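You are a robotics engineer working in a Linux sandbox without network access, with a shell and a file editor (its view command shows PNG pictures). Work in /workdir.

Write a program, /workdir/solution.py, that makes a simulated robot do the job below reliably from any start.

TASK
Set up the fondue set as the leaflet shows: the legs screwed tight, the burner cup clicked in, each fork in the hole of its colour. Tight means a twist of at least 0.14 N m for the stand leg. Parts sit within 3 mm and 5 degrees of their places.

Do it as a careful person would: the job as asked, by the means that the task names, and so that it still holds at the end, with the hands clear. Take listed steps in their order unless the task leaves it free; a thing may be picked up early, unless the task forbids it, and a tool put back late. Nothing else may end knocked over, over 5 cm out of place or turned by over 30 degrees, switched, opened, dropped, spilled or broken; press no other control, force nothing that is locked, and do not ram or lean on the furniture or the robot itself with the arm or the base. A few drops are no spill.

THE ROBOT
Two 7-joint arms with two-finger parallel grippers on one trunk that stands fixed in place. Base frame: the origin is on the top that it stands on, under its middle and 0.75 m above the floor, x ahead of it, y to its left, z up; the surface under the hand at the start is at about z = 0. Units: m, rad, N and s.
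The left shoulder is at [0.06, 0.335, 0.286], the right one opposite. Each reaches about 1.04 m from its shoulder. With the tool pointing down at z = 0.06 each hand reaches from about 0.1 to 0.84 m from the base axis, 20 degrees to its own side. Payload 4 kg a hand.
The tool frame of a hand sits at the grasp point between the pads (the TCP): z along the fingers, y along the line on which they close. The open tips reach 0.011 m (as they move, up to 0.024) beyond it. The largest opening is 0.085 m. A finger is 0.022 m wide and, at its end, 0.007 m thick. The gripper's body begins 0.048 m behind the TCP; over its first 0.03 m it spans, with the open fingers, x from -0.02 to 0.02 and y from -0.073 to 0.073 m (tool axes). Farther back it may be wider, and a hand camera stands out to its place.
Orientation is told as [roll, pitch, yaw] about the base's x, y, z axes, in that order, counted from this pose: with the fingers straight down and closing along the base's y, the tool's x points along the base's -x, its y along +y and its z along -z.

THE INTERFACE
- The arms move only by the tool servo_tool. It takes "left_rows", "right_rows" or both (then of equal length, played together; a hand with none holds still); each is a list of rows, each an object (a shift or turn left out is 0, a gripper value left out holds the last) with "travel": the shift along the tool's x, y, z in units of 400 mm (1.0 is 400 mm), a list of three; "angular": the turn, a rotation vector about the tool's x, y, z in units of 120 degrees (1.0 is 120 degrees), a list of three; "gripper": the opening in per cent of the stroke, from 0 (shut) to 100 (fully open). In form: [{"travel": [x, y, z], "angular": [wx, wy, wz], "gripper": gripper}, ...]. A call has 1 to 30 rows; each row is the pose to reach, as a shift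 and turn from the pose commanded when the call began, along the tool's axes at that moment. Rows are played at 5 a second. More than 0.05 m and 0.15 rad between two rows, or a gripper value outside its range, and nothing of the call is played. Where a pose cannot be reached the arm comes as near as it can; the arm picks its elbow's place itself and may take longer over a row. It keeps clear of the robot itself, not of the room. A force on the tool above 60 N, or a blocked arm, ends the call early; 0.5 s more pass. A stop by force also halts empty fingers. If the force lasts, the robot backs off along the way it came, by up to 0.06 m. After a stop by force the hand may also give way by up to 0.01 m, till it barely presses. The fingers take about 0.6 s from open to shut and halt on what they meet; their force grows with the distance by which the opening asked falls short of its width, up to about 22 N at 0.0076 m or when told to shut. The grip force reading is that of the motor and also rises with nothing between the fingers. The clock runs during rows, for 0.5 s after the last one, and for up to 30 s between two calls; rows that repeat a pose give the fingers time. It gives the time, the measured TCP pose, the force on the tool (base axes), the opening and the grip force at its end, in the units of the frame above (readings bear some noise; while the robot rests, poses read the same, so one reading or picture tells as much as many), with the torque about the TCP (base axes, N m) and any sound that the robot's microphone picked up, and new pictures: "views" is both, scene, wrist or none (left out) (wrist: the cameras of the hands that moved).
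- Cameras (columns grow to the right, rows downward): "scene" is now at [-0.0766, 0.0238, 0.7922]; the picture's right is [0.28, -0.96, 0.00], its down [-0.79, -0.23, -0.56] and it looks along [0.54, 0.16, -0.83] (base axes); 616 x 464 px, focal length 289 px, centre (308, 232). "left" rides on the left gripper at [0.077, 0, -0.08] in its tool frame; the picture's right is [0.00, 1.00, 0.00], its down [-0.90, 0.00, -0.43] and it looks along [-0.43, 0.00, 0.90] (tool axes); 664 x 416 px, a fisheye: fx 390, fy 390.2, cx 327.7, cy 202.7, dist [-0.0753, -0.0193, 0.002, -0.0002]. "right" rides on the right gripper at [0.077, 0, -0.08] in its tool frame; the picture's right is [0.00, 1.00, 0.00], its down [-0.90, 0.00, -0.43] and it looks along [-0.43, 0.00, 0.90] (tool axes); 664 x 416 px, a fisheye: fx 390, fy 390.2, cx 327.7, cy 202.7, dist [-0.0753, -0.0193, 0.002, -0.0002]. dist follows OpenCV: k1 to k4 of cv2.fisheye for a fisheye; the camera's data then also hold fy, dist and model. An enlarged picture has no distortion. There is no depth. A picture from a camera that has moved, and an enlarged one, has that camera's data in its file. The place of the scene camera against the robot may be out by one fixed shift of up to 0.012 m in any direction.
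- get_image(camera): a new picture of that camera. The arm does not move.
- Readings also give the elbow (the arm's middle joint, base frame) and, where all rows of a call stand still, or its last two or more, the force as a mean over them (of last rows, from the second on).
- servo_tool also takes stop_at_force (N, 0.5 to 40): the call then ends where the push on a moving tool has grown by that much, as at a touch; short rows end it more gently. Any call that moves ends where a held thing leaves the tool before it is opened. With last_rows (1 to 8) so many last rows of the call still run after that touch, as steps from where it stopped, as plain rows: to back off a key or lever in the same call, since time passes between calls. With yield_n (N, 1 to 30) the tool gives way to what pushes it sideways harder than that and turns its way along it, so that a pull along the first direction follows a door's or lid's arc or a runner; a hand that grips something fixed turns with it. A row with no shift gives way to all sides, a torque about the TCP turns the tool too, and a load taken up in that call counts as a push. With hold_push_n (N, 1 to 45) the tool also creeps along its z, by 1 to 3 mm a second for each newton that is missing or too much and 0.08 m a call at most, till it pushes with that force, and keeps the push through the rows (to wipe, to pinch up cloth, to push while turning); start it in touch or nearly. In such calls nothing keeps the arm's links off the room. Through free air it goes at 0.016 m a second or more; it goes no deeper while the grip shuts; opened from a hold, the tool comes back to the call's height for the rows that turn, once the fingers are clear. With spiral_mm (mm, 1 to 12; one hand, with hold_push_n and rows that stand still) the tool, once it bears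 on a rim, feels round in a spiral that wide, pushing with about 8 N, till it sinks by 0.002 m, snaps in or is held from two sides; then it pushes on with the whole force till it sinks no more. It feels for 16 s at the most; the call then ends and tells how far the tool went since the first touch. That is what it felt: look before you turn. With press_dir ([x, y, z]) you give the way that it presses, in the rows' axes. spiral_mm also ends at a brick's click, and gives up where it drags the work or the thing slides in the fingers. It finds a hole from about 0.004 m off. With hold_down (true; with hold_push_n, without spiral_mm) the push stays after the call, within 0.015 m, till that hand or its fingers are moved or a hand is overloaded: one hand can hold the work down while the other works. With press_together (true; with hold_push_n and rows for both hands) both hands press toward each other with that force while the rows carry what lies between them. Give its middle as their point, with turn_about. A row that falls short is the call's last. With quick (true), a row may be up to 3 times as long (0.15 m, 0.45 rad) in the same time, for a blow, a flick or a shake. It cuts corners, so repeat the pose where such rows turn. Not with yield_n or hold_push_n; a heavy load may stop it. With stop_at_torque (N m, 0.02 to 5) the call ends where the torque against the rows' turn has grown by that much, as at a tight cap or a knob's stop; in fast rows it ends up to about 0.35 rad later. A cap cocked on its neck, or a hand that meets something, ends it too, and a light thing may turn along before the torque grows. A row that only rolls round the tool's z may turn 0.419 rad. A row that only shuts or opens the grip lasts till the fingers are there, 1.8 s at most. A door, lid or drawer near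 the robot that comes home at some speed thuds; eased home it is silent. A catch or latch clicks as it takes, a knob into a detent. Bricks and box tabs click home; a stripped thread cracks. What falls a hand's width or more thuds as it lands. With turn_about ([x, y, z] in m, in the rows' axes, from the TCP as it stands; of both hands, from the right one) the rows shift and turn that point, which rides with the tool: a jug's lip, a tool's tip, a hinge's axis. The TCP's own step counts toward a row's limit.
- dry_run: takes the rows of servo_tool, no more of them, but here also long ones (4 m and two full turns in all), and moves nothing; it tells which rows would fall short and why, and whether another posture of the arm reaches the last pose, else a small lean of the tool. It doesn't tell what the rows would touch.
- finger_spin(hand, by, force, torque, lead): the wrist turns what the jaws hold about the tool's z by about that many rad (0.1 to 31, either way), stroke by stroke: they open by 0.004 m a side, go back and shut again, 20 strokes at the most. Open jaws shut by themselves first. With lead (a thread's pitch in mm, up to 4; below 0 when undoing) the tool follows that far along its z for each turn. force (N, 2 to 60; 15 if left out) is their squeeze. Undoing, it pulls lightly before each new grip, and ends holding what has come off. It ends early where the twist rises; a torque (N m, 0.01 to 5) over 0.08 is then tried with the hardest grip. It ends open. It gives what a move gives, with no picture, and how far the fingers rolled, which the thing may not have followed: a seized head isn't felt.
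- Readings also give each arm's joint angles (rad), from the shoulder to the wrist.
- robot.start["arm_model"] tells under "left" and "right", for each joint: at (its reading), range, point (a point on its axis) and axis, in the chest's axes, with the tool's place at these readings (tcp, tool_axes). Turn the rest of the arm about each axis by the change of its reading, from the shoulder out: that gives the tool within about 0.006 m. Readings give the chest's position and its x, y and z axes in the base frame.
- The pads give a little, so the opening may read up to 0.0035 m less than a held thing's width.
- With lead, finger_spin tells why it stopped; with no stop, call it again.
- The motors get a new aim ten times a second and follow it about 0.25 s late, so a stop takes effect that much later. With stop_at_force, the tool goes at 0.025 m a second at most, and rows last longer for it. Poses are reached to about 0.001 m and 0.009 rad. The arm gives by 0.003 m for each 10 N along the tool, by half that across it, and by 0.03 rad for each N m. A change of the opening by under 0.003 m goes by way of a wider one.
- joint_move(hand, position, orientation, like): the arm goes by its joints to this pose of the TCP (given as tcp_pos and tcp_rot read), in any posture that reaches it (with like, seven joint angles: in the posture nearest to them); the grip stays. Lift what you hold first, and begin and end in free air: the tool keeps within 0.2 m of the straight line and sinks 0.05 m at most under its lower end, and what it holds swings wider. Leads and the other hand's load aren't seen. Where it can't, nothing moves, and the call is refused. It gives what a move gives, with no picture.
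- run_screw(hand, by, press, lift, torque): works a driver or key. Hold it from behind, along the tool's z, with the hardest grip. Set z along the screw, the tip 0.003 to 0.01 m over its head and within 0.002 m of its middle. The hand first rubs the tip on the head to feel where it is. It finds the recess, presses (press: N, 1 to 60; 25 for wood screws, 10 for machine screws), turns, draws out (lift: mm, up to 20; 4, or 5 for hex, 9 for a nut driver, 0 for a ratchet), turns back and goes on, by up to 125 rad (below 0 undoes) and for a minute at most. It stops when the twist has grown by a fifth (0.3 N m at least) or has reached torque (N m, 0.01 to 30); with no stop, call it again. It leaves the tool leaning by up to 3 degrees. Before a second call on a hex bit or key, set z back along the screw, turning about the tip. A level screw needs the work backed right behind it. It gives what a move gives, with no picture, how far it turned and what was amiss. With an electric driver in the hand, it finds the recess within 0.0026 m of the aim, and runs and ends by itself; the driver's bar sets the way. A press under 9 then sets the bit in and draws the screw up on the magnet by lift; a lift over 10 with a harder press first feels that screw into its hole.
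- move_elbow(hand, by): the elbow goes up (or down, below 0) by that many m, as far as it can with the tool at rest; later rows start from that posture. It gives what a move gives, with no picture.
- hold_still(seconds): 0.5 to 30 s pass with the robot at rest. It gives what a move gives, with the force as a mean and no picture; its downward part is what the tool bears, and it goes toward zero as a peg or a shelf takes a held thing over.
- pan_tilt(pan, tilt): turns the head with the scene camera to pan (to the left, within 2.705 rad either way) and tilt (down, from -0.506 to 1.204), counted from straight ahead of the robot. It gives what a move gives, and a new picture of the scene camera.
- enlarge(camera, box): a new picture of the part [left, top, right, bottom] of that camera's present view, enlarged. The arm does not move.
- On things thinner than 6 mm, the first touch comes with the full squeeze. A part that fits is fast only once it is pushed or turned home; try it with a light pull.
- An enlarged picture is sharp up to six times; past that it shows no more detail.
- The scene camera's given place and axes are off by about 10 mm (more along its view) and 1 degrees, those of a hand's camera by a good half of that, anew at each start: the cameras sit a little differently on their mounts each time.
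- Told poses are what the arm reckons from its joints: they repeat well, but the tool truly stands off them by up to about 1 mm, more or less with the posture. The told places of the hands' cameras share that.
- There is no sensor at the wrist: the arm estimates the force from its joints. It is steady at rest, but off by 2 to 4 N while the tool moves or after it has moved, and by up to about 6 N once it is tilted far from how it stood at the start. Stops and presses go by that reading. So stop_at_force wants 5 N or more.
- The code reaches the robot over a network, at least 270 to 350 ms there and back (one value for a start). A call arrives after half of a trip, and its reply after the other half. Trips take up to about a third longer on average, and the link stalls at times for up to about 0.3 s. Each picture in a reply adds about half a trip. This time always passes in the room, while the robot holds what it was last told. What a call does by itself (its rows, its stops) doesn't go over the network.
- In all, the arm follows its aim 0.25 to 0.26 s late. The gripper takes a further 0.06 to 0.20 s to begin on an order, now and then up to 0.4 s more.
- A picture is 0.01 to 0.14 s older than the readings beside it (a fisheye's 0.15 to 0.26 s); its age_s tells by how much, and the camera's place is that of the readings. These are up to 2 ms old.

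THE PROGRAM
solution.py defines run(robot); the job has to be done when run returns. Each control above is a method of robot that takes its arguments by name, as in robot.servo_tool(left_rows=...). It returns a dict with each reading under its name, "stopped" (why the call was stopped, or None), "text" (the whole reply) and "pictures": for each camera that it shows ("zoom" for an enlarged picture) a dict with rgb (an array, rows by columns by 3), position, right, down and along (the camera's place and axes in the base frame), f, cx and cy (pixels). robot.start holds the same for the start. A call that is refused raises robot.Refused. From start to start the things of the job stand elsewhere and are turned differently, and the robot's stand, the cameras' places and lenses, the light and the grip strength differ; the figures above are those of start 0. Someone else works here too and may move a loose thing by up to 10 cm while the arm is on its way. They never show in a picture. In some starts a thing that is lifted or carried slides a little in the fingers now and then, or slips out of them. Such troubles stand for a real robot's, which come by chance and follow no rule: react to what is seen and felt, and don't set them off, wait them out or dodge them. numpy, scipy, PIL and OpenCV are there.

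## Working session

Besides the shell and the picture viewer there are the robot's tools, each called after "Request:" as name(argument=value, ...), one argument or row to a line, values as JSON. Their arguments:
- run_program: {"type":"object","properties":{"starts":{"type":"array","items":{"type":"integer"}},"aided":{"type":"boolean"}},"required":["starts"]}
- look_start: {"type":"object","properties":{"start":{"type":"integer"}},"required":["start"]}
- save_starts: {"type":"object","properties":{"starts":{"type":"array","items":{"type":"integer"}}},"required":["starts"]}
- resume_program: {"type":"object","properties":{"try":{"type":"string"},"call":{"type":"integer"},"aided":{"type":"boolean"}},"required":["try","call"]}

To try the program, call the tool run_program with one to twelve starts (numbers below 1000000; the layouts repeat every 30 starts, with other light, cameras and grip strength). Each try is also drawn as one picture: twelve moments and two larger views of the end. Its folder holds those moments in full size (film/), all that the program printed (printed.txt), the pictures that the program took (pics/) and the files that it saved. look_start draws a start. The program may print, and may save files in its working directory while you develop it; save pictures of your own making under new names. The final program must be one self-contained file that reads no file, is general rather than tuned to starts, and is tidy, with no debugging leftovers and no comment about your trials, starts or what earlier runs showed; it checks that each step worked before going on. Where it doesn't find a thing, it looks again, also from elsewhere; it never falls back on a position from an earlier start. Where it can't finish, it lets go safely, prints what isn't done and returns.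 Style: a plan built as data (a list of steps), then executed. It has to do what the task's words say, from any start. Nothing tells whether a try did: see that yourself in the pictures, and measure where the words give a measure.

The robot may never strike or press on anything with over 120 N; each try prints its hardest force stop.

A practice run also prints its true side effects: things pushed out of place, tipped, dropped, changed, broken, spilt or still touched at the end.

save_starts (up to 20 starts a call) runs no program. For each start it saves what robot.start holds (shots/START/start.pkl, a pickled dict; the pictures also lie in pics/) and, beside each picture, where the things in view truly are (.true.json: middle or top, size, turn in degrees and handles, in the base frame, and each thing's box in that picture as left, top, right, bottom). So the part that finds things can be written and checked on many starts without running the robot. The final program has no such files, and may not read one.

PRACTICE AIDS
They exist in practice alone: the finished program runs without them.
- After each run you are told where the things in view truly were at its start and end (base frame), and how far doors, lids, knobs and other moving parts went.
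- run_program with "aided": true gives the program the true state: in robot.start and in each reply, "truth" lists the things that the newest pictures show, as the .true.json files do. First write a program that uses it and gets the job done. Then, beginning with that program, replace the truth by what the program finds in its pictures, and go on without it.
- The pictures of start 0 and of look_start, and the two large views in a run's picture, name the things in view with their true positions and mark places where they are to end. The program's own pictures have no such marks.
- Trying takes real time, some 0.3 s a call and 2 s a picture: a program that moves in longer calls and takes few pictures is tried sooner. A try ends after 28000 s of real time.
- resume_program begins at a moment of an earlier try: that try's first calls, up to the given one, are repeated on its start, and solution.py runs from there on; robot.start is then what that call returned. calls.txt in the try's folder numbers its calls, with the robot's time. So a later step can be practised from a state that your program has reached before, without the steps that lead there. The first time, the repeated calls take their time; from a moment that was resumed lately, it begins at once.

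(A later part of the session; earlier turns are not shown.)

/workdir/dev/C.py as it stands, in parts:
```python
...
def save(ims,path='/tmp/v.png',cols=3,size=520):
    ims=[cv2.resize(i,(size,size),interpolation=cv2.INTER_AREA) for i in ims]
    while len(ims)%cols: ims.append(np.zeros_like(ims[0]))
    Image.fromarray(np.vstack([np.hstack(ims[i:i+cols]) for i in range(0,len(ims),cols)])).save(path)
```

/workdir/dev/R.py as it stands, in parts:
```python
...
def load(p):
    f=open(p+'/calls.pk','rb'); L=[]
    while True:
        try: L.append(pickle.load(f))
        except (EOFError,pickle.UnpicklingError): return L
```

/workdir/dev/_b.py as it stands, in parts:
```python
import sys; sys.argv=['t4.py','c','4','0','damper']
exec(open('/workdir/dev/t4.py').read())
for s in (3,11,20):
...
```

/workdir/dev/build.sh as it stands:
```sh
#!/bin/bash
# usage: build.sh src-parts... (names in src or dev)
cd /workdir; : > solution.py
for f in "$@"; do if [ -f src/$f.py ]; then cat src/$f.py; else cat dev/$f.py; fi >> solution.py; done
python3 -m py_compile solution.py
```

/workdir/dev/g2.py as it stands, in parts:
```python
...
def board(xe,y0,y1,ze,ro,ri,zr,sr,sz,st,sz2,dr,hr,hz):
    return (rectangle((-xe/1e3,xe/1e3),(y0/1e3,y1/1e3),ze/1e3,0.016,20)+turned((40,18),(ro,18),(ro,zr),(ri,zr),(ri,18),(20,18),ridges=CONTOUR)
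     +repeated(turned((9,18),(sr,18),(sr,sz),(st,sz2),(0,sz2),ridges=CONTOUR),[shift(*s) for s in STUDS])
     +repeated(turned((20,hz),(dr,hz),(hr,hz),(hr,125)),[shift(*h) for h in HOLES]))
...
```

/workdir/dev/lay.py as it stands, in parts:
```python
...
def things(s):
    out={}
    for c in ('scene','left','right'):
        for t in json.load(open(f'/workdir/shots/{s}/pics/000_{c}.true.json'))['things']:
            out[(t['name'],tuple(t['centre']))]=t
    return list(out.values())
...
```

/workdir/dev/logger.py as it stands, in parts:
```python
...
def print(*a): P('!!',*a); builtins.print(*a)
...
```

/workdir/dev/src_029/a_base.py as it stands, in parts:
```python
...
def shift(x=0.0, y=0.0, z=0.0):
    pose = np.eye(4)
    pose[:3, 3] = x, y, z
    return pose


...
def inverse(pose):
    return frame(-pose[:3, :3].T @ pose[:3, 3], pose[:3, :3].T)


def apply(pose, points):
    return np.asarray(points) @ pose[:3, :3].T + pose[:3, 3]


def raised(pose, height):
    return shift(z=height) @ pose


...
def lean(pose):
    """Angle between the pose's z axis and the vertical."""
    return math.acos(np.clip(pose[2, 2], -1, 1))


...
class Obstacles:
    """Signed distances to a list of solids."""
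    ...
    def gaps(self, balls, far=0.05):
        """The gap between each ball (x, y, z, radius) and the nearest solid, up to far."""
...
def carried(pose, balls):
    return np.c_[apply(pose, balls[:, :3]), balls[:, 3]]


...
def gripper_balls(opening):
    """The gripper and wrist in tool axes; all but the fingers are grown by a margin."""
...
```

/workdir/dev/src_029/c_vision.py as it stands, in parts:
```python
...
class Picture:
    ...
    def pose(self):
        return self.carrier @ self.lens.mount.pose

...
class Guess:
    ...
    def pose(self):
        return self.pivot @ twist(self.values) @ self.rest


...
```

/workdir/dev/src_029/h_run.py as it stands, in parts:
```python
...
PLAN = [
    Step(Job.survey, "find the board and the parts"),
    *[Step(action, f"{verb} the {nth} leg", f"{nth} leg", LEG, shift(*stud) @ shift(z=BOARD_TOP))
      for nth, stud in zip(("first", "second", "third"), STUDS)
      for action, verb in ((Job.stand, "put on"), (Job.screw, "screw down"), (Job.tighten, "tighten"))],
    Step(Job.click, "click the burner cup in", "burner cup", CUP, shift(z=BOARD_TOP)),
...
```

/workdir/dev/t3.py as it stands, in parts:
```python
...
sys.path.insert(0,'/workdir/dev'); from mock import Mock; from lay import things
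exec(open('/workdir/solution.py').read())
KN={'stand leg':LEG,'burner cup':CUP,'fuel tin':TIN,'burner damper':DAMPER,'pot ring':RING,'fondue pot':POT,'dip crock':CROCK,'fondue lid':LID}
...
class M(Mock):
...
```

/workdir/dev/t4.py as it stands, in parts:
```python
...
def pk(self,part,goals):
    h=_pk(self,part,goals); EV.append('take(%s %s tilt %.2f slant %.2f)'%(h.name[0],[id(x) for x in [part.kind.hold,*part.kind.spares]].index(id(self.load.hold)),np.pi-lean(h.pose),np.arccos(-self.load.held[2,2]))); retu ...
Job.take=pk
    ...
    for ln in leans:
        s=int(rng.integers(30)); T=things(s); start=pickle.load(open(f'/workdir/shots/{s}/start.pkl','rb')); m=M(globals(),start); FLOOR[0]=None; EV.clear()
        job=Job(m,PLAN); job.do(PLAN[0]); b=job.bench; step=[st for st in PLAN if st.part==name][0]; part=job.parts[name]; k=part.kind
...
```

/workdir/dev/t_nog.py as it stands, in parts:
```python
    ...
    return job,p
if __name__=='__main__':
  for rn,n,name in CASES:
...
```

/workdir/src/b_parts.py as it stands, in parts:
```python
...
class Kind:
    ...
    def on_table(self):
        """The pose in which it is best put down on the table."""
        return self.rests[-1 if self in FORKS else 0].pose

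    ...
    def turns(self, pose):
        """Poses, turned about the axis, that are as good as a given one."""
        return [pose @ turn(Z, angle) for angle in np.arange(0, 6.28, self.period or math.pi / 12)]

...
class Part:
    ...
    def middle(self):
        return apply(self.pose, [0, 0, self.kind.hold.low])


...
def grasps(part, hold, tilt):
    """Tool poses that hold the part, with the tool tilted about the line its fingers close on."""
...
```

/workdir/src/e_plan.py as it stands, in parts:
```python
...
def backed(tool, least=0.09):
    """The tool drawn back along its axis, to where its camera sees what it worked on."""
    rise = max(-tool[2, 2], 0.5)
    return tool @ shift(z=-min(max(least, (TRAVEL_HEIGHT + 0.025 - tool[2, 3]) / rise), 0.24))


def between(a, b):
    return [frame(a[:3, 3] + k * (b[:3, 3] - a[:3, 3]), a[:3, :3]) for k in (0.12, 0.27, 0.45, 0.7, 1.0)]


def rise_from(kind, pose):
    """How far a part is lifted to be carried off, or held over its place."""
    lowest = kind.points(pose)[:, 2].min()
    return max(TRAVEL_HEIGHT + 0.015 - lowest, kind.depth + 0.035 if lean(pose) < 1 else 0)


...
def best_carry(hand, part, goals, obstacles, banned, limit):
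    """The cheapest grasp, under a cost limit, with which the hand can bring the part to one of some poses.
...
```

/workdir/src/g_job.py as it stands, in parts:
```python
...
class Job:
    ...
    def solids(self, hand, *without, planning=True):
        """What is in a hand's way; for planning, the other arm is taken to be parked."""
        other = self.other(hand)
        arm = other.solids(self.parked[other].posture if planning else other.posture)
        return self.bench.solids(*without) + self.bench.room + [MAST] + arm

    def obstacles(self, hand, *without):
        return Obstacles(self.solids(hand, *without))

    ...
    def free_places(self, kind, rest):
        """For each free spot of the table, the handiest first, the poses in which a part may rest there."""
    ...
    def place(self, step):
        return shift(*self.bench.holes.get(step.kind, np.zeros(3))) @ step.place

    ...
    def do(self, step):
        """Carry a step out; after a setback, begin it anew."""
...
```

```bash
cd /workdir; ls runs/030_start300/pics | wc -l; ls runs/030_start300/pics | grep png | tr '\n' ' ' | cut -c1-5000; ls runs/030_start300/film; cat dev/mk.sh; cat dev/mock.py
```

```text
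508
000_left.png 000_right.png 000_scene.png 005_zoom.png 008_zoom.png 012_zoom.png 014_zoom.png 017_zoom.png 022_zoom.png 025_zoom.png 029_zoom.png 033_zoom.png 036_zoom.png 048_zoom.png 049_zoom.png 053_zoom.png 054_zoom.png 062_zoom.png 063_zoom.png 067_zoom.png 069_zoom.png 082_zoom.png 083_zoom.png 086_zoom.png 088_zoom.png 1003_zoom.png 1004_zoom.png 1010_zoom.png 1012_zoom.png 1014_zoom.png 1017_zoom.png 1021_zoom.png 1023_zoom.png 1035_zoom.png 1037_zoom.png 1044_zoom.png 1046_zoom.png 1056_zoom.png 1057_zoom.png 1064_zoom.png 1066_zoom.png 1076_zoom.png 1077_zoom.png 1083_zoom.png 1085_zoom.png 1087_zoom.png 1090_zoom.png 1095_zoom.png 1097_zoom.png 1109_zoom.png 1110_zoom.png 1117_zoom.png 1119_zoom.png 1129_zoom.png 1130_zoom.png 1137_zoom.png 1139_zoom.png 1149_zoom.png 1150_zoom.png 116_zoom.png 117_zoom.png 122_zoom.png 124_zoom.png 135_zoom.png 136_zoom.png 138_zoom.png 139_zoom.png 147_zoom.png 148_zoom.png 151_zoom.png 153_zoom.png 166_zoom.png 167_zoom.png 170_zoom.png 172_zoom.png 198_zoom.png 199_zoom.png 206_zoom.png 208_zoom.png 220_zoom.png 221_zoom.png 223_zoom.png 224_zoom.png 231_zoom.png 232_zoom.png 235_zoom.png 237_zoom.png 250_zoom.png 251_zoom.png 256_zoom.png 258_zoom.png 284_zoom.png 285_zoom.png 288_zoom.png 290_zoom.png 301_zoom.png 302_zoom.png 304_zoom.png 305_zoom.png 312_zoom.png 313_zoom.png 319_zoom.png 321_zoom.png 333_zoom.png 334_zoom.png 336_zoom.png 337_zoom.png 344_zoom.png 345_zoom.png 349_zoom.png 352_zoom.png 363_zoom.png 364_zoom.png 366_zoom.png 367_zoom.png 374_zoom.png 375_zoom.png 378_zoom.png 380_zoom.png 391_zoom.png 392_zoom.png 394_zoom.png 395_zoom.png 402_zoom.png 403_zoom.png 408_zoom.png 410_zoom.png 421_zoom.png 422_zoom.png 424_zoom.png 425_zoom.png 427_zoom.png 428_zoom.png 435_zoom.png 436_zoom.png 440_zoom.png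 442_zoom.png 453_zoom.png 454_zoom.png 456_zoom.png 457_zoom.png 464_zoom.png 465_zoom.png 469_zoom.png 471_zoom.png 481_zoom.png 482_zoom.png 484_zoom.png 485_zoom.png 493_zoom.png 494_zoom.png 498_zoom.png 500_zoom.png 521_zoom.png 524_zoom.png 526_zoom.png 531_zoom.png 533_zoom.png 549_zoom.png 550_zoom.png 558_zoom.png 560_zoom.png 573_zoom.png 574_zoom.png 576_zoom.png 577_zoom.png 585_zoom.png 586_zoom.png 594_zoom.png 596_zoom.png 608_zoom.png 609_zoom.png 618_zoom.png 620_zoom.png 630_zoom.png 631_zoom.png 638_zoom.png 640_zoom.png 650_zoom.png 651_zoom.png 659_zoom.png 661_zoom.png 671_zoom.png 672_zoom.png 679_zoom.png 681_zoom.png 691_zoom.png 692_zoom.png 699_zoom.png 701_zoom.png 712_zoom.png 713_zoom.png 719_zoom.png 721_zoom.png 723_zoom.png 726_zoom.png 729_zoom.png 731_zoom.png 744_zoom.png 745_zoom.png 752_zoom.png 754_zoom.png 764_zoom.png 765_zoom.png 772_zoom.png 774_zoom.png 784_zoom.png 785_zoom.png 791_zoom.png 794_zoom.png 796_zoom.png 799_zoom.png 803_zoom.png 805_zoom.png 817_zoom.png 818_zoom.png 825_zoom.png 827_zoom.png 838_zoom.png 839_zoom.png 846_zoom.png 848_zoom.png 858_zoom.png 859_zoom.png 865_zoom.png 867_zoom.png 869_zoom.png 872_zoom.png 877_zoom.png 879_zoom.png 891_zoom.png 892_zoom.png 899_zoom.png 901_zoom.png 911_zoom.png 912_zoom.png 919_zoom.png 921_zoom.png 931_zoom.png 932_zoom.png 939_zoom.png 941_zoom.png 943_zoom.png 946_zoom.png 950_zoom.png 952_zoom.png 964_zoom.png 965_zoom.png 972_zoom.png 974_zoom.png 982_zoom.png 983_zoom.png 991_zoom.png 993_zoom.png 
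00_0s.png
01_53s.png
02_89s.png
03_243s.png
04_337s.png
05_567s.png
06_760s.png
07_1045s.png
08_1426s.png
09_1757s.png
10_2055s.png
11_2388s.png
#!/bin/bash
/workdir/dev/build.sh a_base a2_outline b_parts c_vision d_hand e_plan f_bench g_job "$@" h_run
import pickle,numpy as np,copy
from scipy.spatial.transform import Rotation
class Mock:
    class Refused(Exception): pass
    def __init__(s,G,start,truth=()):
        s.G=G; s.start=start; s.r={k:v for k,v in start.items()}; s.truth=list(truth); s.t=0; s.n=0
        s.arms={h:G['Arm'](start['arm_model'][h],np.array([0,0,.2858])) for h in ('left','right')}
        s.q={h:np.array(start[h+'_joint angles']) for h in s.arms}; s.op={h:start[h+'_opening'] for h in s.arms}
    def tool(s,h): return s.arms[h].forward(s.q[h][None])[2][0]
    def reply(s,stopped=None,text=''):
        r=dict(s.r); r.pop('arm_model',None); s.n+=1; s.t+=0.85
        for h in s.arms:
            T=s.tool(h); r[h+'_tcp_pos']=T[:3,3].tolist(); r[h+'_tcp_rot']=Rotation.from_matrix((T@s.G['DOWN'])[:3,:3]).as_euler('xyz').tolist(); r[h+'_joint angles']=s.q[h].tolist(); r[h+'_opening']=s.op[h]
        r.update(stopped=stopped,text=text,clock=round(s.t,1)); return r
    def servo_tool(s,left_rows=None,right_rows=None,**k):
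        text=''
        for h,rows in (('left',left_rows),('right',right_rows)):
            if not rows: continue
            assert len(rows)<=30; T=s.tool(h); last=np.zeros(6)
            for row in rows:
                v=np.r_[np.array(row.get('travel',[0,0,0]))*.4,np.array(row.get('angular',[0,0,0]))*2.0944]
                assert np.linalg.norm((v-last)[:3])<=0.05 and np.linalg.norm((v-last)[3:])<=0.42
                s.t+=max(0.2,np.linalg.norm((v-last)[:3])/0.025 if 'stop_at_force' in k else 0); last=v
                q=s.arms[h].settle(s.q[h],T@s.G['twist'](v))
                if s.arms[h].slack(q).min()<0: text='out of reach'; break
                s.q[h]=q
                if 'gripper' in row: s.op[h]=row['gripper']*.00085; s.t+=0.5
        return s.reply(text=text)
    def joint_move(s,hand,position,orientation,like):
        T=s.G['frame'](position,Rotation.from_euler('xyz',orientation).as_matrix())@s.G['DOWN']
        q=s.arms[hand].settle(np.array(like),T); s.t+=0.8+np.abs(q-s.q[hand]).max()/0.33; s.q[hand]=q; return s.reply()
    def pic(s,cam):
        p=dict(rgb=np.zeros((8,8,3),np.uint8),position=np.array([0,0,.8]),right=np.array([0,-1.,0]),down=np.array([-1.,0,0]),along=np.array([0,0,-1.]),f=300,cx=300,cy=200)
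        s.t+=2.5; return dict(stopped=None,text='',pictures={cam:p},truth=s.truth)
    def get_image(s,camera): return s.pic(camera)
    def enlarge(s,camera,box): return s.pic('zoom')
    def pan_tilt(s,pan,tilt): r=s.reply(); r.update(s.pic('scene')); return r
    def finger_spin(s,**k): s.t+=120; return s.reply('the twist at the wrist rose to the torque asked for')
```

```bash
cd /workdir; python3 - <<'E'
import json,glob,numpy as np
for n in (481,484,493,498,500,521,524,526,531,533,549,550,558,560,573,574,576,577,585,586,594,596,608,609,618,620,630):
    d=json.load(open(f'runs/030_start300/pics/{n:03d}_zoom.json'))
    print(n,np.round(d['position'],3),np.round(d['along'],2),np.round(d['right'],2),round(d['f']))
E
python3 - <<'E'
from PIL import Image
ns=[493,498,521,524,531,533,549,558,573,585,594,596]
W,H=440,300
S=Image.new('RGB',(W*4,H*3))
for i,n in enumerate(ns):
    im=Image.open(f'/workdir/runs/030_start300/pics/{n:03d}_zoom.png').convert('RGB'); im.thumbnail((W,H)); S.paste(im,((i%4)*W,(i//4)*H))
S.save('/workdir/v/s300.png')
E
```

```text
481 [0.317 0.141 0.334] [ 0.44 -0.   -0.9 ] [0. 1. 0.] 329
484 [0.319 0.141 0.307] [ 0.44 -0.   -0.9 ] [ 0.01  1.   -0.  ] 329
493 [0.318 0.142 0.384] [ 0.44 -0.   -0.9 ] [ 0.  1. -0.] 329
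498 [ 0.603 -0.189  0.196] [-0.73  0.01 -0.68] [-0.01 -1.    0.  ] 329
500 [ 0.568 -0.19   0.107] [-0.74  0.01 -0.68] [-0.02 -1.    0.  ] 976
521 [ 0.468 -0.145  0.359] [ 0.    0.43 -0.9 ] [-1.  0. -0.] 321
524 [ 0.506 -0.002  0.36 ] [-0.21 -0.38 -0.9 ] [ 0.87 -0.5   0.  ] 329
526 [ 0.401 -0.03   0.36 ] [ 0.37 -0.21 -0.9 ] [0.5  0.87 0.  ] 329
531 [ 0.605 -0.131  0.23 ] [-0.43  0.   -0.9 ] [-0. -1.  0.] 321
533 [ 0.606 -0.13   0.132] [-0.44 -0.   -0.9 ] [ 0. -1.  0.] 568
549 [0.379 0.553 0.254] [ 0.15 -0.28 -0.95] [ 0.86  0.5  -0.01] 321
550 [0.379 0.553 0.254] [ 0.15 -0.28 -0.95] [ 0.86  0.5  -0.01] 506
558 [0.332 0.63  0.195] [ 0.37 -0.63 -0.68] [0.87 0.5  0.  ] 321
560 [0.355 0.595 0.093] [ 0.37 -0.64 -0.68] [ 0.87  0.5  -0.  ] 879
573 [ 0.26  -0.044  0.401] [ 0.59  0.33 -0.74] [ 0.49 -0.87  0.01] 321
574 [ 0.26  -0.044  0.401] [ 0.59  0.33 -0.74] [ 0.49 -0.87  0.01] 851
576 [ 0.26  -0.044  0.373] [ 0.59  0.33 -0.74] [ 0.49 -0.87  0.01] 321
577 [ 0.26  -0.044  0.373] [ 0.59  0.33 -0.74] [ 0.49 -0.87  0.01] 781
585 [ 0.189 -0.085  0.299] [ 0.58  0.33 -0.74] [ 0.49 -0.87  0.  ] 321
586 [ 0.189 -0.085  0.299] [ 0.58  0.33 -0.74] [ 0.49 -0.87  0.  ] 1077
594 [ 0.475 -0.122  0.229] [-0.43  0.14 -0.89] [-0.01 -0.99 -0.15] 321
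596 [ 0.474 -0.109  0.138] [-0.43  0.14 -0.89] [-0.02 -0.99 -0.15] 422
608 [0.413 0.52  0.244] [ 0.1  -0.44 -0.89] [ 0.86  0.5  -0.15] 321
609 [0.413 0.52  0.244] [ 0.1  -0.44 -0.89] [ 0.86  0.5  -0.15] 362
618 [0.332 0.63  0.195] [ 0.37 -0.64 -0.68] [ 0.86  0.5  -0.  ] 321
620 [0.354 0.598 0.092] [ 0.36 -0.64 -0.68] [ 0.87  0.49 -0.  ] 890
630 [0.356 0.587 0.211] [ 0.37 -0.63 -0.68] [0.86 0.5  0.  ] 321
```

View /workdir/v/s300.png

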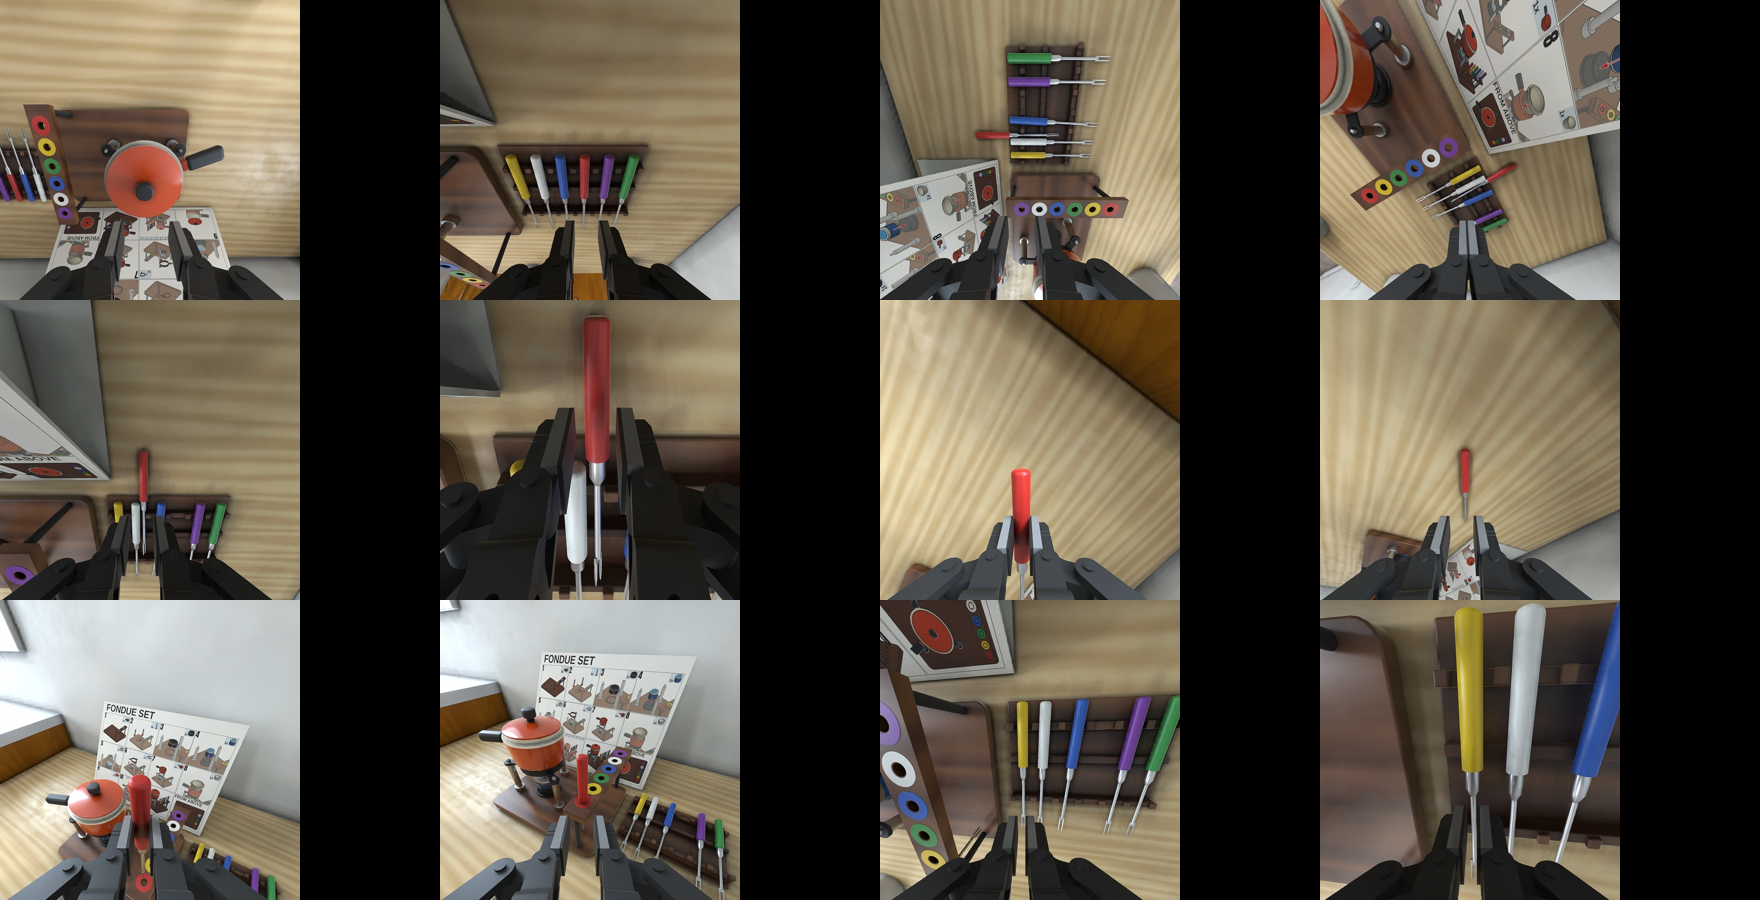

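```bash
cd /workdir/dev; export OMP_NUM_THREADS=1 OPENBLAS_NUM_THREADS=1; nproc; sed -i 's#/workdir/solution.py#/workdir/dev/cur.py#' t3.py; cat build.sh; cat > mkc.sh <<'E'
#!/bin/bash
# dev build for the mocks, leaves solution.py alone
cd /workdir/src; cat a_base.py a2_outline.py b_parts.py c_vision.py d_hand.py e_plan.py f_bench.py g_job.py ../dev/logger.py h_run.py > ../dev/cur.py
E
chmod +x mkc.sh; ./mkc.sh; cat logger.py | head -80
```

```text
1
#!/bin/bash
# usage: build.sh src-parts... (names in src or dev)
cd /workdir; : > solution.py
for f in "$@"; do if [ -f src/$f.py ]; then cat src/$f.py; else cat dev/$f.py; fi >> solution.py; done
python3 -m py_compile solution.py
import pickle, time, os, builtins
np.set_printoptions(precision=1,suppress=True,linewidth=220,floatmode='fixed')
_OUT=open(os.environ.get('OUTTXT','out.txt'),'w',buffering=1); _LOG=open(os.environ.get('CALLS','calls.pk'),'wb'); _N=[0]; TRUTH={}; SUP=[]; JOB=[]
def P(*a): builtins.print(*a,file=_OUT)
def print(*a): P('!!',*a); builtins.print(*a)
_call=Link.call
def _logged(self,control,**k):
    if not _N[0]: pickle.dump({a:(v if a!='pictures' else {c:{x:y for x,y in p.items() if x!='rgb'} for c,p in v.items()}) for a,v in self.robot.start.items()},_LOG)
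    _N[0]+=1
    try: r=_call(self,control,**k)
    except Setback as e: P(' #',_N[0],'REFUSED',str(e)[:200]); pickle.dump((_N[0],control,k,str(e)),_LOG); raise
    rec={a:v for a,v in r.items() if a not in('pictures','arm_model')}
    rec['cams']={c:{a:v for a,v in p.items() if a!='rgb'} for c,p in r.get('pictures',{}).items()}
    pickle.dump((_N[0],control,k,rec),_LOG); _LOG.flush()
    if 'truth' in r and r.get('pictures'): TRUTH['now']=r['truth']
    keep=[l.replace('the force on the tool changed by as much as was asked','force').split('; the commanded')[0][:170] for l in r['text'].split('\n') if l and not l.startswith(('left_','right_','chest','head','clock')) and 'joints allow' not in l and ' times' not in l]
    if keep and control not in('get_image','enlarge'): P(' #',_N[0],control,r.get('clock'),' | '.join(keep))
    return r
Link.call=_logged
_TN={'leg':'stand leg','damper':'burner damper','pot':'fondue pot','crock':'dip crock','lid':'fondue lid'}
def cmp(kind,pose):
    if pose is None: return 'None'
    b=kind.balls()[:,:3]; c=(b.max(0)+b.min(0))/2
    if kind in FORKS: c=np.array([0,0,.0885])
    name=_TN.get(kind.name,kind.name.replace(' fork',' fondue fork'))
    ts=[t for t in TRUTH.get('now') or [] if t['name']==name]
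    if not ts: return ''
    cs=[apply(pose@turn(Z,a),c) for a in (around(3) if kind is RING else [0])]
    t,c=min(((t,c) for t in ts for c in cs),key=lambda tc:np.linalg.norm(tc[0]['centre']-tc[1]))
    return 'err %s lean %.1f/%s'%((c-t['centre'])*1e3,np.degrees(lean(pose)),t['tilt'])+(' yaw %.1f/%s'%(np.degrees(heading(pose[:,0])),t['yaw']) if kind.period else '')
def _tw(a,b): return untwist(inverse(a)@b)*[1e3,1e3,1e3,57.3,57.3,57.3] if a is not None and b is not None else None
_sup=Sighting.support
def _s(self): v=_sup(self); SUP.append('%.2f/%d'%(v,len(self.rows))); return v
Sighting.support=_s
_CASES=open(os.environ.get('CASES','cases.pk'),'wb')
_look=Lens.look
def _l(self,*a,**k):
    p=_look(self,*a,**k); p.n=_N[0]; return p
Lens.look=_l
def _enc(x):
    if isinstance(x,Picture): return ('pic',getattr(x,'n',0),x.lens.name,x.carrier,x.opening,x.lens.mount.values.copy(),x.lens.wood,[(f.pose,f.half,f.ring,f.flare,f.skin) for f in x.fingers])
    if isinstance(x,Part): return ('part',x.name)
    if isinstance(x,list): return [_enc(y) for y in x]
    return x
def _case(name,b,a):
    pickle.dump((name,_N[0],[(p.name,p.pose,p.sure,p.lost_at,p.fitted,p.fallen) for p in [b.board,b.leaflet,*b.parts]],_enc(list(a)),TRUTH.get('now')),_CASES); _CASES.flush()
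def wrap(cls,name,show):
    f=getattr(cls,name)
    def g(self,*a,**k):
        if cls is Bench: _case(name,self,a)
        n=len(SUP); before=show(self,a,None,None); r=f(self,*a,**k)
        t=show(self,a,r,before)
        if t: P('  ',name,'#%d'%_N[0],t,' '.join(SUP[n:][-4:]))
        del SUP[n:]; return r
    setattr(cls,name,g)
wrap(Bench,'calibrate',lambda s,a,r,b:1 if b is None else f'{r} {untwist(s.board.pose)[[0,1,5]]*1e3}')
wrap(Bench,'in_hand',lambda s,a,r,b:1 if b is None else f'{_tw(a[2],r)} '+(cmp(a[1].kind,a[0][0].carrier@r) if r is not None else ''))
wrap(Bench,'track_board',lambda s,a,r,b:[s.board.pose] if b is None else f'{_tw(b[0],r)}')
wrap(Bench,'pinpoint',lambda s,a,r,b:[a[1].pose] if b is None else f'{r} {_tw(b[0],a[1].pose)} {cmp(a[1].kind,a[1].pose)}')
wrap(Bench,'review',lambda s,a,r,b:[{p:p.pose for p in s.parts}] if b is None else f'{a[1].sure:.2f} {cmp(a[1].kind,a[1].pose)} '+' '.join(f'[{p.name} MOVED {None if p.pose is None else (p.pose-q)[:3,3]*1e3}]' for p,q in b[0].items() if q is not None and (p.pose is None or np.linalg.norm((p.pose-q)[:3,3])>.006)))
wrap(Bench,'search',lambda s,a,r,b:[[p for p in a[1] if p.pose is None]] if b is None else b[0] and f'found {[p.name for p in b[0] if p.pose is not None]}'[:100])
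_ref=refine; LAST=[]
def refine(s,g,*a): _ref(s,g,*a); LAST[:]=[s,g]
wrap(Bench,'sits',lambda s,a,r,b:1 if b is None else f'{r} {LAST[1][0].values*[1e3,1e3,1e3,57.3,57.3,57.3]} {cmp(a[1].kind,LAST[1][0].pose)}')
wrap(Bench,'read_holes',lambda s,a,r,b:1 if b is None else f'{r} '+' '.join('%s:%.0f'%(k.name[:3],v[0]*1e3) for k,v in s.holes.items()))
def _legs():
    return ' '.join('%s %s z%.1f'%(t['name'][-4:],t['yaw'],t['centre'][2]*1e3) for t in TRUTH.get('now') or [] if t['name'] in('stand leg','fondue base'))
wrap(Job,'confirm',lambda s,a,r,b:1 if b is None else (_legs() if a[1].kind is LEG else ''))
wrap(Job,'cheapest_grasp',lambda s,a,r,b:[time.process_time()] if b is None else (f'{r.hand.name} cost {r.cost:.1f} tilt {np.pi-lean(r.tool):.2f}' if r else 'NONE')+' cpu %.1f'%(time.process_time()-b[0]))
_gr=Hand.grip
def _g(self,o):
    r=_gr(self,o)
    if self.reading('grasp_force')>3 and abs(self.opening-FOOT.width)<.003: P('   grip #%d %.4f -> %.4f %.1f N'%(_N[0],o,self.opening,self.reading('grasp_force')))
    return r
Hand.grip=_g
wrap(Job,'lower',lambda s,a,r,b:1 if b is None else f'short {r*1e3:.1f} F {s.load.hand.reading("wrist_force")}')
wrap(Job,'choose_carry',lambda s,a,r,b:[time.process_time()] if b is None else (f'{r.hand.name} cost {r.cost:.1f} tilt {np.pi-lean(r.tool):.2f} at {a[0].pose[:3,3]*1e3}' if r else 'NONE')+' cpu %.1f'%(time.process_time()-b[0]))
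_do=Job.do
def _d(self,step):
    JOB[:]=[self]; P('==',step.text,'#%d'%_N[0],'t',self.link.readings['clock'],'cpu %.0f'%time.process_time())
```

```bash
cd /workdir/dev; export OMP_NUM_THREADS=1 OPENBLAS_NUM_THREADS=1; cat > _a.py <<'E'
import sys; sys.argv=['t4.py','c','4','0','damper']
exec(open('/workdir/dev/t4.py').read())
def setup(s,name):
    global T
    T=things(s); start=pickle.load(open(f'/workdir/shots/{s}/start.pkl','rb')); m=M(globals(),start); FLOOR[0]=None
    job=Job(m,PLAN); job.do(PLAN[0]); b=job.bench; step=[st for st in PLAN if st.part==name][0]; part=job.parts[name]
    for st in PLAN[1:PLAN.index(step)]:
        p=job.parts[st.part]; p.pose=b.board.pose@job.place(st); p.fitted=True
    return job,b,step,part
if __name__=='__main__':
  job,b,step,part=setup(0,'yellow fork'); k=part.kind
  goals=k.turns(b.board.pose@job.place(step))
  builtins.print('board',b.board.pose[:3,3]*1e3,'fork',part.pose[:3,3]*1e3, part.middle()*1e3)
  p0=part.pose
  for dy in (-.004,-.002,0,.002,.004):
    part.pose=shift(0,dy)@p0
    for h in job.hands:
        t0=time.process_time(); c=best_carry(h,part,goals,job.obstacles(h,part),[],20)
        builtins.print(dy,h.name,None if c is None else ('%.1f'%c.cost, 'tilt %.2f'%(np.pi-lean(c.tool))),'cpu %.1f'%(time.process_time()-t0))
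  for spot in job.free_places(k,k.on_table())[:12]:
    res=''
    t0=time.process_time()
    for g in spot:
        part.pose=g
        cs=[best_carry(h,part,goals,job.obstacles(h,part),[],20) for h in job.hands]
        res+=' '+''.join(h.name[0] if c else '.' for h,c in zip(job.hands,cs))
    builtins.print(part.middle()*1e3,res,'cpu %.1f'%(time.process_time()-t0))
E
python3 _a.py
```

```text
board [405.4 130.3   0.0] fork [321.5 -89.5  22.0] [440.5 -91.5  22.0]
-0.004 left None cpu 0.2
-0.004 right None cpu 0.2
-0.002 left None cpu 0.2
-0.002 right None cpu 0.2
0 left None cpu 0.3
0 right ('4.7', 'tilt 0.46') cpu 0.5
0.002 left None cpu 0.3
0.002 right ('4.7', 'tilt 0.46') cpu 0.4
0.004 left None cpu 0.3
0.004 right ('4.8', 'tilt 0.52') cpu 0.4
[426.1 506.4   6.5]  lr l. .. .. .. .. .. .. l. .. .. .r cpu 4.5
[346.1 466.4   6.5]  .r lr l. .. l. l. .. l. .. .. .. .r cpu 4.1
[386.1 506.4   6.5]  lr l. l. .. .. .. .. .. l. .. .. .r cpu 4.1
[386.1 466.4   6.5]  .r l. l. .. .. l. .. l. .. .. .. .r cpu 4.2
[346.1 506.4   6.5]  lr l. l. .. l. .. .. .. l. .. .. .r cpu 4.2
[306.1 466.4   6.5]  .r lr l. l. l. l. .. l. .. .. .. .r cpu 4.1
[426.1 466.4   6.5]  lr l. .. .. .. l. .. l. l. .. .. .r cpu 4.7
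[386.1 426.4   6.5]  .. lr l. .. l. l. l. l. .. .. .r .r cpu 4.9
[466.1 506.4   6.5]  l. l. .. .. .. .. .. .. l. .. .. lr cpu 4.7
[306.1 506.4   6.5]  .r l. l. l. l. .. .. .. l. .. .. .r cpu 4.2
[386.1 546.4   6.5]  l. l. l. .. .. .. .. .. l. .. .. .r cpu 4.3
[346.1 426.4   6.5]  .r .r l. .. l. l. l. l. .. .. .. .r cpu 4.7
```

```bash
cd /workdir/dev; export OMP_NUM_THREADS=1 OPENBLAS_NUM_THREADS=1; cat > _c.py <<'E'
__name__='x'
exec(open('/workdir/dev/_a.py').read())
rng=np.random.default_rng(1)
# how often is a fork in the rack awkward under small errors; do steep tilts help
for s in range(30):
    out=[]
    job,b,step,part=setup(s,'red fork')
    for st in PLAN[PLAN.index(step):-2]:
        part=job.parts[st.part]; k=part.kind; goals=k.turns(b.board.pose@job.place(st)); p0=part.pose
        d=apply(inverse(b.board.pose),part.middle())
        res=''
        if d[1]>-0.262:
          for dy in (-.002,.002):
            part.pose=shift(0,dy)@p0; part.fallen=False
            c=min([c.cost for h in job.hands if (c:=best_carry(h,part,goals,job.obstacles(h,part),[],20))],default=None)
            if c is None:
                part.fallen=True
                c=min([c.cost for h in job.hands if (c:=best_carry(h,part,goals,job.obstacles(h,part),[],20))],default=None)
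                res+=' NONE/%s'%(c and round(c,1))
            else: res+=' %.1f'%c
          out.append('%s y%.0f%s'%(st.part[:3],d[1]*1e3,res))
        part.pose=b.board.pose@job.place(st); part.fitted=True; part.fallen=False
    builtins.print(s,'by %.0f'%(b.board.pose[1,3]*1e3),' | '.join(out),flush=True)
E
time python3 _c.py
```

```text
0 by 130 yel y-222 NONE/None 4.7 | whi y-254 2.8 2.9
1 by 155 yel y-247 4.0 4.1
2 by -50 yel y-240 4.8 4.3
3 by -166 yel y-242 5.2 4.8
4 by -56 
5 by -11 
6 by -60 yel y-247 4.3 4.1
7 by -73 yel y-222 NONE/None 5.2 | whi y-254 3.1 3.1
8 by 129 yel y-257 4.1 3.9
9 by 37 yel y-229 NONE/None 4.8 | whi y-261 3.0 3.1
10 by -157 yel y-238 5.0 4.5
11 by 6 
12 by -53 yel y-232 4.7 4.9
13 by 52 yel y-245 4.2 3.9
14 by -76 yel y-246 4.6 4.4
15 by 50 yel y-246 4.4 4.5
16 by 97 yel y-242 4.7 4.2
17 by -60 
18 by 99 yel y-236 4.7 4.4
19 by 103 
20 by -33 
21 by -56 yel y-240 4.7 4.4
22 by 133 yel y-217 NONE/None 5.2 | whi y-249 3.1 3.1
23 by 32 yel y-225 NONE/None 5.4 | whi y-257 3.6 3.6
24 by 133 
25 by -27 yel y-214 NONE/None 5.4 | whi y-246 3.6 3.7
26 by 89 
27 by 53 yel y-243 4.1 4.0
28 by 38 yel y-231 4.5 4.5
29 by 190 
real	1m14.592s
user	1m14.742s
sys	0m0.412s
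```

```bash
cd /workdir/dev; export OMP_NUM_THREADS=1 OPENBLAS_NUM_THREADS=1; cat > _c.py <<'E'
__name__='x'
exec(open('/workdir/dev/_a.py').read())
ROLLS=tuple(np.arange(-.5,.51,.05))
for s in (0,25):
    job,b,step,part=setup(s,'yellow fork'); k=part.kind; p0=part.pose; goals=k.turns(b.board.pose@job.place(step))
    for dy in (0,-.002):
        part.pose=shift(0,dy)@p0; hold=k.hold; balls=gripper_balls(hold.width+hold.slack)
        white=job.parts['white fork']
        groups={'board':b.board.solids(),'white':white.solids(),'rack':b.rack,'red':job.parts['red fork'].solids()}
        builtins.print('start',s,'dy',dy)
        for tilt in (.2,-.2,.38,-.38,.55,-.55,.75,-.75):
            best=None
            for tool in grasps(part,hold,tilt):
                ps=[tool]+between(tool,backed(tool))+between(tool,raised(tool,rise_from(k,part.pose)))
                g={n:min(Obstacles(so).gaps(carried(p,balls),.02).min() for p in ps)*1e3 for n,so in groups.items()}
                m=min(g.values())
                if m>0.3: builtins.print('   tilt',tilt,'roll %.2f'%np.arcsin(tool[2,1]),'camx %.1f'%tool[0,0],{n:round(v,1) for n,v in g.items()})
E
time python3 _c.py | head -120
```

```text
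start 0 dy 0Traceback (most recent call last):
  File "/workdir/dev/_c.py", line 15, in <module>
    g={n:min(Obstacles(so).gaps(carried(p,balls),.02).min() for p in ps)*1e3 for n,so in groups.items()}
         ~~~^^^^^^^^^^^^^^^^^^^^^^^^^^^^^^^^^^^^^^^^^^^^^^^^^^^^^^^^^^^^
  File "/workdir/dev/_c.py", line 15, in <genexpr>
    g={n:min(Obstacles(so).gaps(carried(p,balls),.02).min() for p in ps)*1e3 for n,so in groups.items()}
             ~~~~~~~~~^^^^
  File "<string>", line 155, in __init__
ValueError: not enough values to unpack (expected 3, got 0)

real	0m1.301s
user	0m1.237s
sys	0m0.071s
```

```bash
cd /workdir/dev; sed -n '/def truth_pose/,/STARTS/p' S.py; sed -n 120,200p ../src/a_base.py; grep -n "def gripper_balls" -A32 ../src/*.py
```

```text
def truth_pose(t):
    k=KN.get(t["name"]) or FORKS[FORK_COLOURS.index(t["name"].split()[0])]; c=np.array(t['centre']); yaw=np.radians(t['yaw'])
    if k in FORKS: return k,shift(*c)@turn(Z,yaw)@turn(X,-np.radians(t['tilt']))@shift(z=-0.0885)
    T=shift(c[0],c[1],t['foot_top_z'][0])@turn(Z,yaw)
    if k is POT: T=T@shift(-0.032)
    if k is RING: T=T@turn(Z,np.pi/2)@shift(-0.0185)
    return k,T
STARTS=(0,3,5,8,10,12,16,19,20,24,27,29)
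        """Points (with radius 0) that cover the outside of the solid."""
        points = []
        for z in np.linspace(-self.half[2], self.half[2], 2 + int(self.half[2] / 0.01)):
            if self.ring < 0:
                points += [(x * self.half[0], y * self.half[1], z) for x in (-1, 0, 1) for y in (-1, 1)]
            else:
                outer = self.ring + self.half[0] + self.flare * z
                points += [(outer * math.cos(a), outer * math.sin(a), z) for a in around(4 + int(outer * 250))]
        return np.c_[apply(self.pose, points), np.zeros(len(points))]


def box(xs, ys, zs):
    middle = [(a + b) / 2 for a, b in (xs, ys, zs)]
    return Solid(shift(*middle), tuple(abs(b - a) / 2 for a, b in (xs, ys, zs)))


def tube(inner, outer, low, high, flare=0.0):
    wall, ring = ((outer - inner) / 2, (outer + inner) / 2) if inner else (outer, 0.0)
    return Solid(shift(z=(low + high) / 2), (wall, 1.0, (high - low) / 2), ring, flare)


def capsule(a, b, radius):
    a, b = np.asarray(a, float), np.asarray(b, float)
    along = unit(b - a)
    side = unit(np.cross(along, X if abs(along[0]) < 0.9 else Y))
    axes = np.array([side, np.cross(along, side), along]).T
    return Solid(frame((a + b) / 2, axes), (0, 0, np.linalg.norm(b - a) / 2), skin=radius)


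class Obstacles:
    """Signed distances to a list of solids."""

    def __init__(self, solids):
        self.poses = np.array([inverse(s.pose) for s in solids])
        self.half = np.array([s.half for s in solids], float)
        self.ring, self.flare, self.skin = np.array([(s.ring, s.flare, s.skin) for s in solids]).T

    def each(self, points, which=slice(None)):
        poses, ring = self.poses[which], self.ring[which]
        local = poses[:, :3, :3] @ points.T + poses[:, :3, 3:]
        tubes = ring >= 0
        x, y, z = local[tubes].transpose(1, 0, 2)
        local[tubes, 0] = np.hypot(x, y) - ring[tubes, None] - self.flare[which][tubes, None] * z
        local = np.abs(local) - self.half[which][:, :, None]
        outside = np.sqrt((np.maximum(local, 0) ** 2).sum(1))
        return outside + np.minimum(local.max(1), 0) - self.skin[which][:, None]

    def grown(self, margin, balls):
        """Thicken each solid by a margin, or by less where it would then touch some balls."""
        self.skin = self.skin + np.minimum(margin, (self.each(balls[:, :3]) - balls[:, 3]).min(1) - 0.003)
        return self

    def gaps(self, balls, far=0.05):
        """The gap between each ball (x, y, z, radius) and the nearest solid, up to far."""
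        points, middle = balls[:, :3], balls[:, :3].mean(0)
        spread = (np.linalg.norm(points - middle, axis=1) + balls[:, 3]).max()
        near = np.flatnonzero(self.each(middle[None])[:, 0] < spread + far)
        if not len(near):
            return np.full(len(balls), far)
        return np.minimum(self.each(points, near).min(0) - balls[:, 3], far)


def carried(pose, balls):
    return np.c_[apply(pose, balls[:, :3]), balls[:, 3]]


# ------------------------------------------------------------------------------ arm and gripper

STROKE = 0.085
PAD_LENGTH, PAD_SEAM, PAD_THICKNESS = 0.0378, 0.0015, 0.0066
PAD_NOSE = 0.0092, 0.0014     # where the pad's rounded end shows against the background
SWIVELS = np.array([0, -0.3, 0.3, -0.6, 0.6, -0.95, 0.95])


def fingertip(opening):
    """How far the fingertips reach beyond the TCP."""
    return 0.0245 - 0.0575 + math.sqrt(0.0575 ** 2 - (opening / 2 - 0.006) ** 2)


def gripper_balls(opening):
    """The gripper and wrist in tool axes; all but the fingers are grown by a margin."""
../src/a_base.py:199:def gripper_balls(opening):
../src/a_base.py-200-    """The gripper and wrist in tool axes; all but the fingers are grown by a margin."""
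../src/a_base.py-201-    half, tip = opening / 2, fingertip(opening)
../src/a_base.py-202-    side = [(x, y, tip, 0) for x in (-0.007, 0, 0.007) for y in (half, half + 0.0066)]
../src/a_base.py-203-    side += [(x, y, tip - d, 0) for x in (-0.011, 0, 0.011) for y in (half, half + 0.0066)
../src/a_base.py-204-             for d in (0.004, 0.011, 0.019, 0.028, PAD_LENGTH)]
../src/a_base.py-205-    side += [(x, half + 0.013, tip - d, 0) for x in (-0.0075, 0, 0.0075) for d in (0.008, 0.02, 0.033)]
../src/a_base.py-206-    for k in np.linspace(0, 1, 4):
../src/a_base.py-207-        inner = (1 - k) * np.array([half + 0.007, tip - 0.05]) + k * np.array([0.013, -0.066])
../src/a_base.py-208-        outer = (1 - k) * np.array([half + 0.026, tip - 0.051]) + k * np.array([0.06 + half / 6, -0.075])
../src/a_base.py-209-        for x in (-0.014, 0, 0.014):
../src/a_base.py-210-            side += [(x, *inner, 0.008), (x * 0.7, *(inner + outer) / 2, 0.008), (x * 0.7, *outer, 0.009)]
../src/a_base.py-211-    side = np.array(side)
../src/a_base.py-212-    body = [(0, 0, -0.07, 0.025), (0, 0, -0.1, 0.044), (-0.042, 0, -0.11, 0.03),
../src/a_base.py-213-            (0.083, 0, -0.093, 0.025), (0.055, 0, -0.115, 0.015)]
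../src/a_base.py-214-    body += [(0.056, y, -0.152, 0.026) for y in (-0.028, 0, 0.028)]
../src/a_base.py-215-    body += [(0, 0, z, 0.055) for z in (-0.14, -0.18, -0.22, -0.26, -0.31)]
../src/a_base.py-216-    return np.vstack([side, side * [1, -1, 1, 1], body])
../src/a_base.py-217-
../src/a_base.py-218-
../src/a_base.py-219-def link_balls(shoulder, elbow, wrist):
../src/a_base.py-220-    """Upper arm and forearm, grown by a margin, for arrays of elbow and wrist places."""
../src/a_base.py-221-    points = [shoulder + k * (elbow - shoulder) for k in (0.4, 0.6, 0.8, 1.0)]
../src/a_base.py-222-    points += [elbow + k * (wrist - elbow) for k in (0.25, 0.5, 0.75, 1.0)]
../src/a_base.py-223-    points = np.stack(points, -2)
../src/a_base.py-224-    return np.concatenate([points, np.full(points.shape[:-1] + (1,), 0.07)], -1)
../src/a_base.py-225-
../src/a_base.py-226-
../src/a_base.py-227-class Arm:
../src/a_base.py-228-    """Kinematics of one arm, taken from the robot's own model."""
../src/a_base.py-229-
../src/a_base.py-230-    def __init__(self, model, chest):
../src/a_base.py-231-        self.limits = np.array(model["range"])
```

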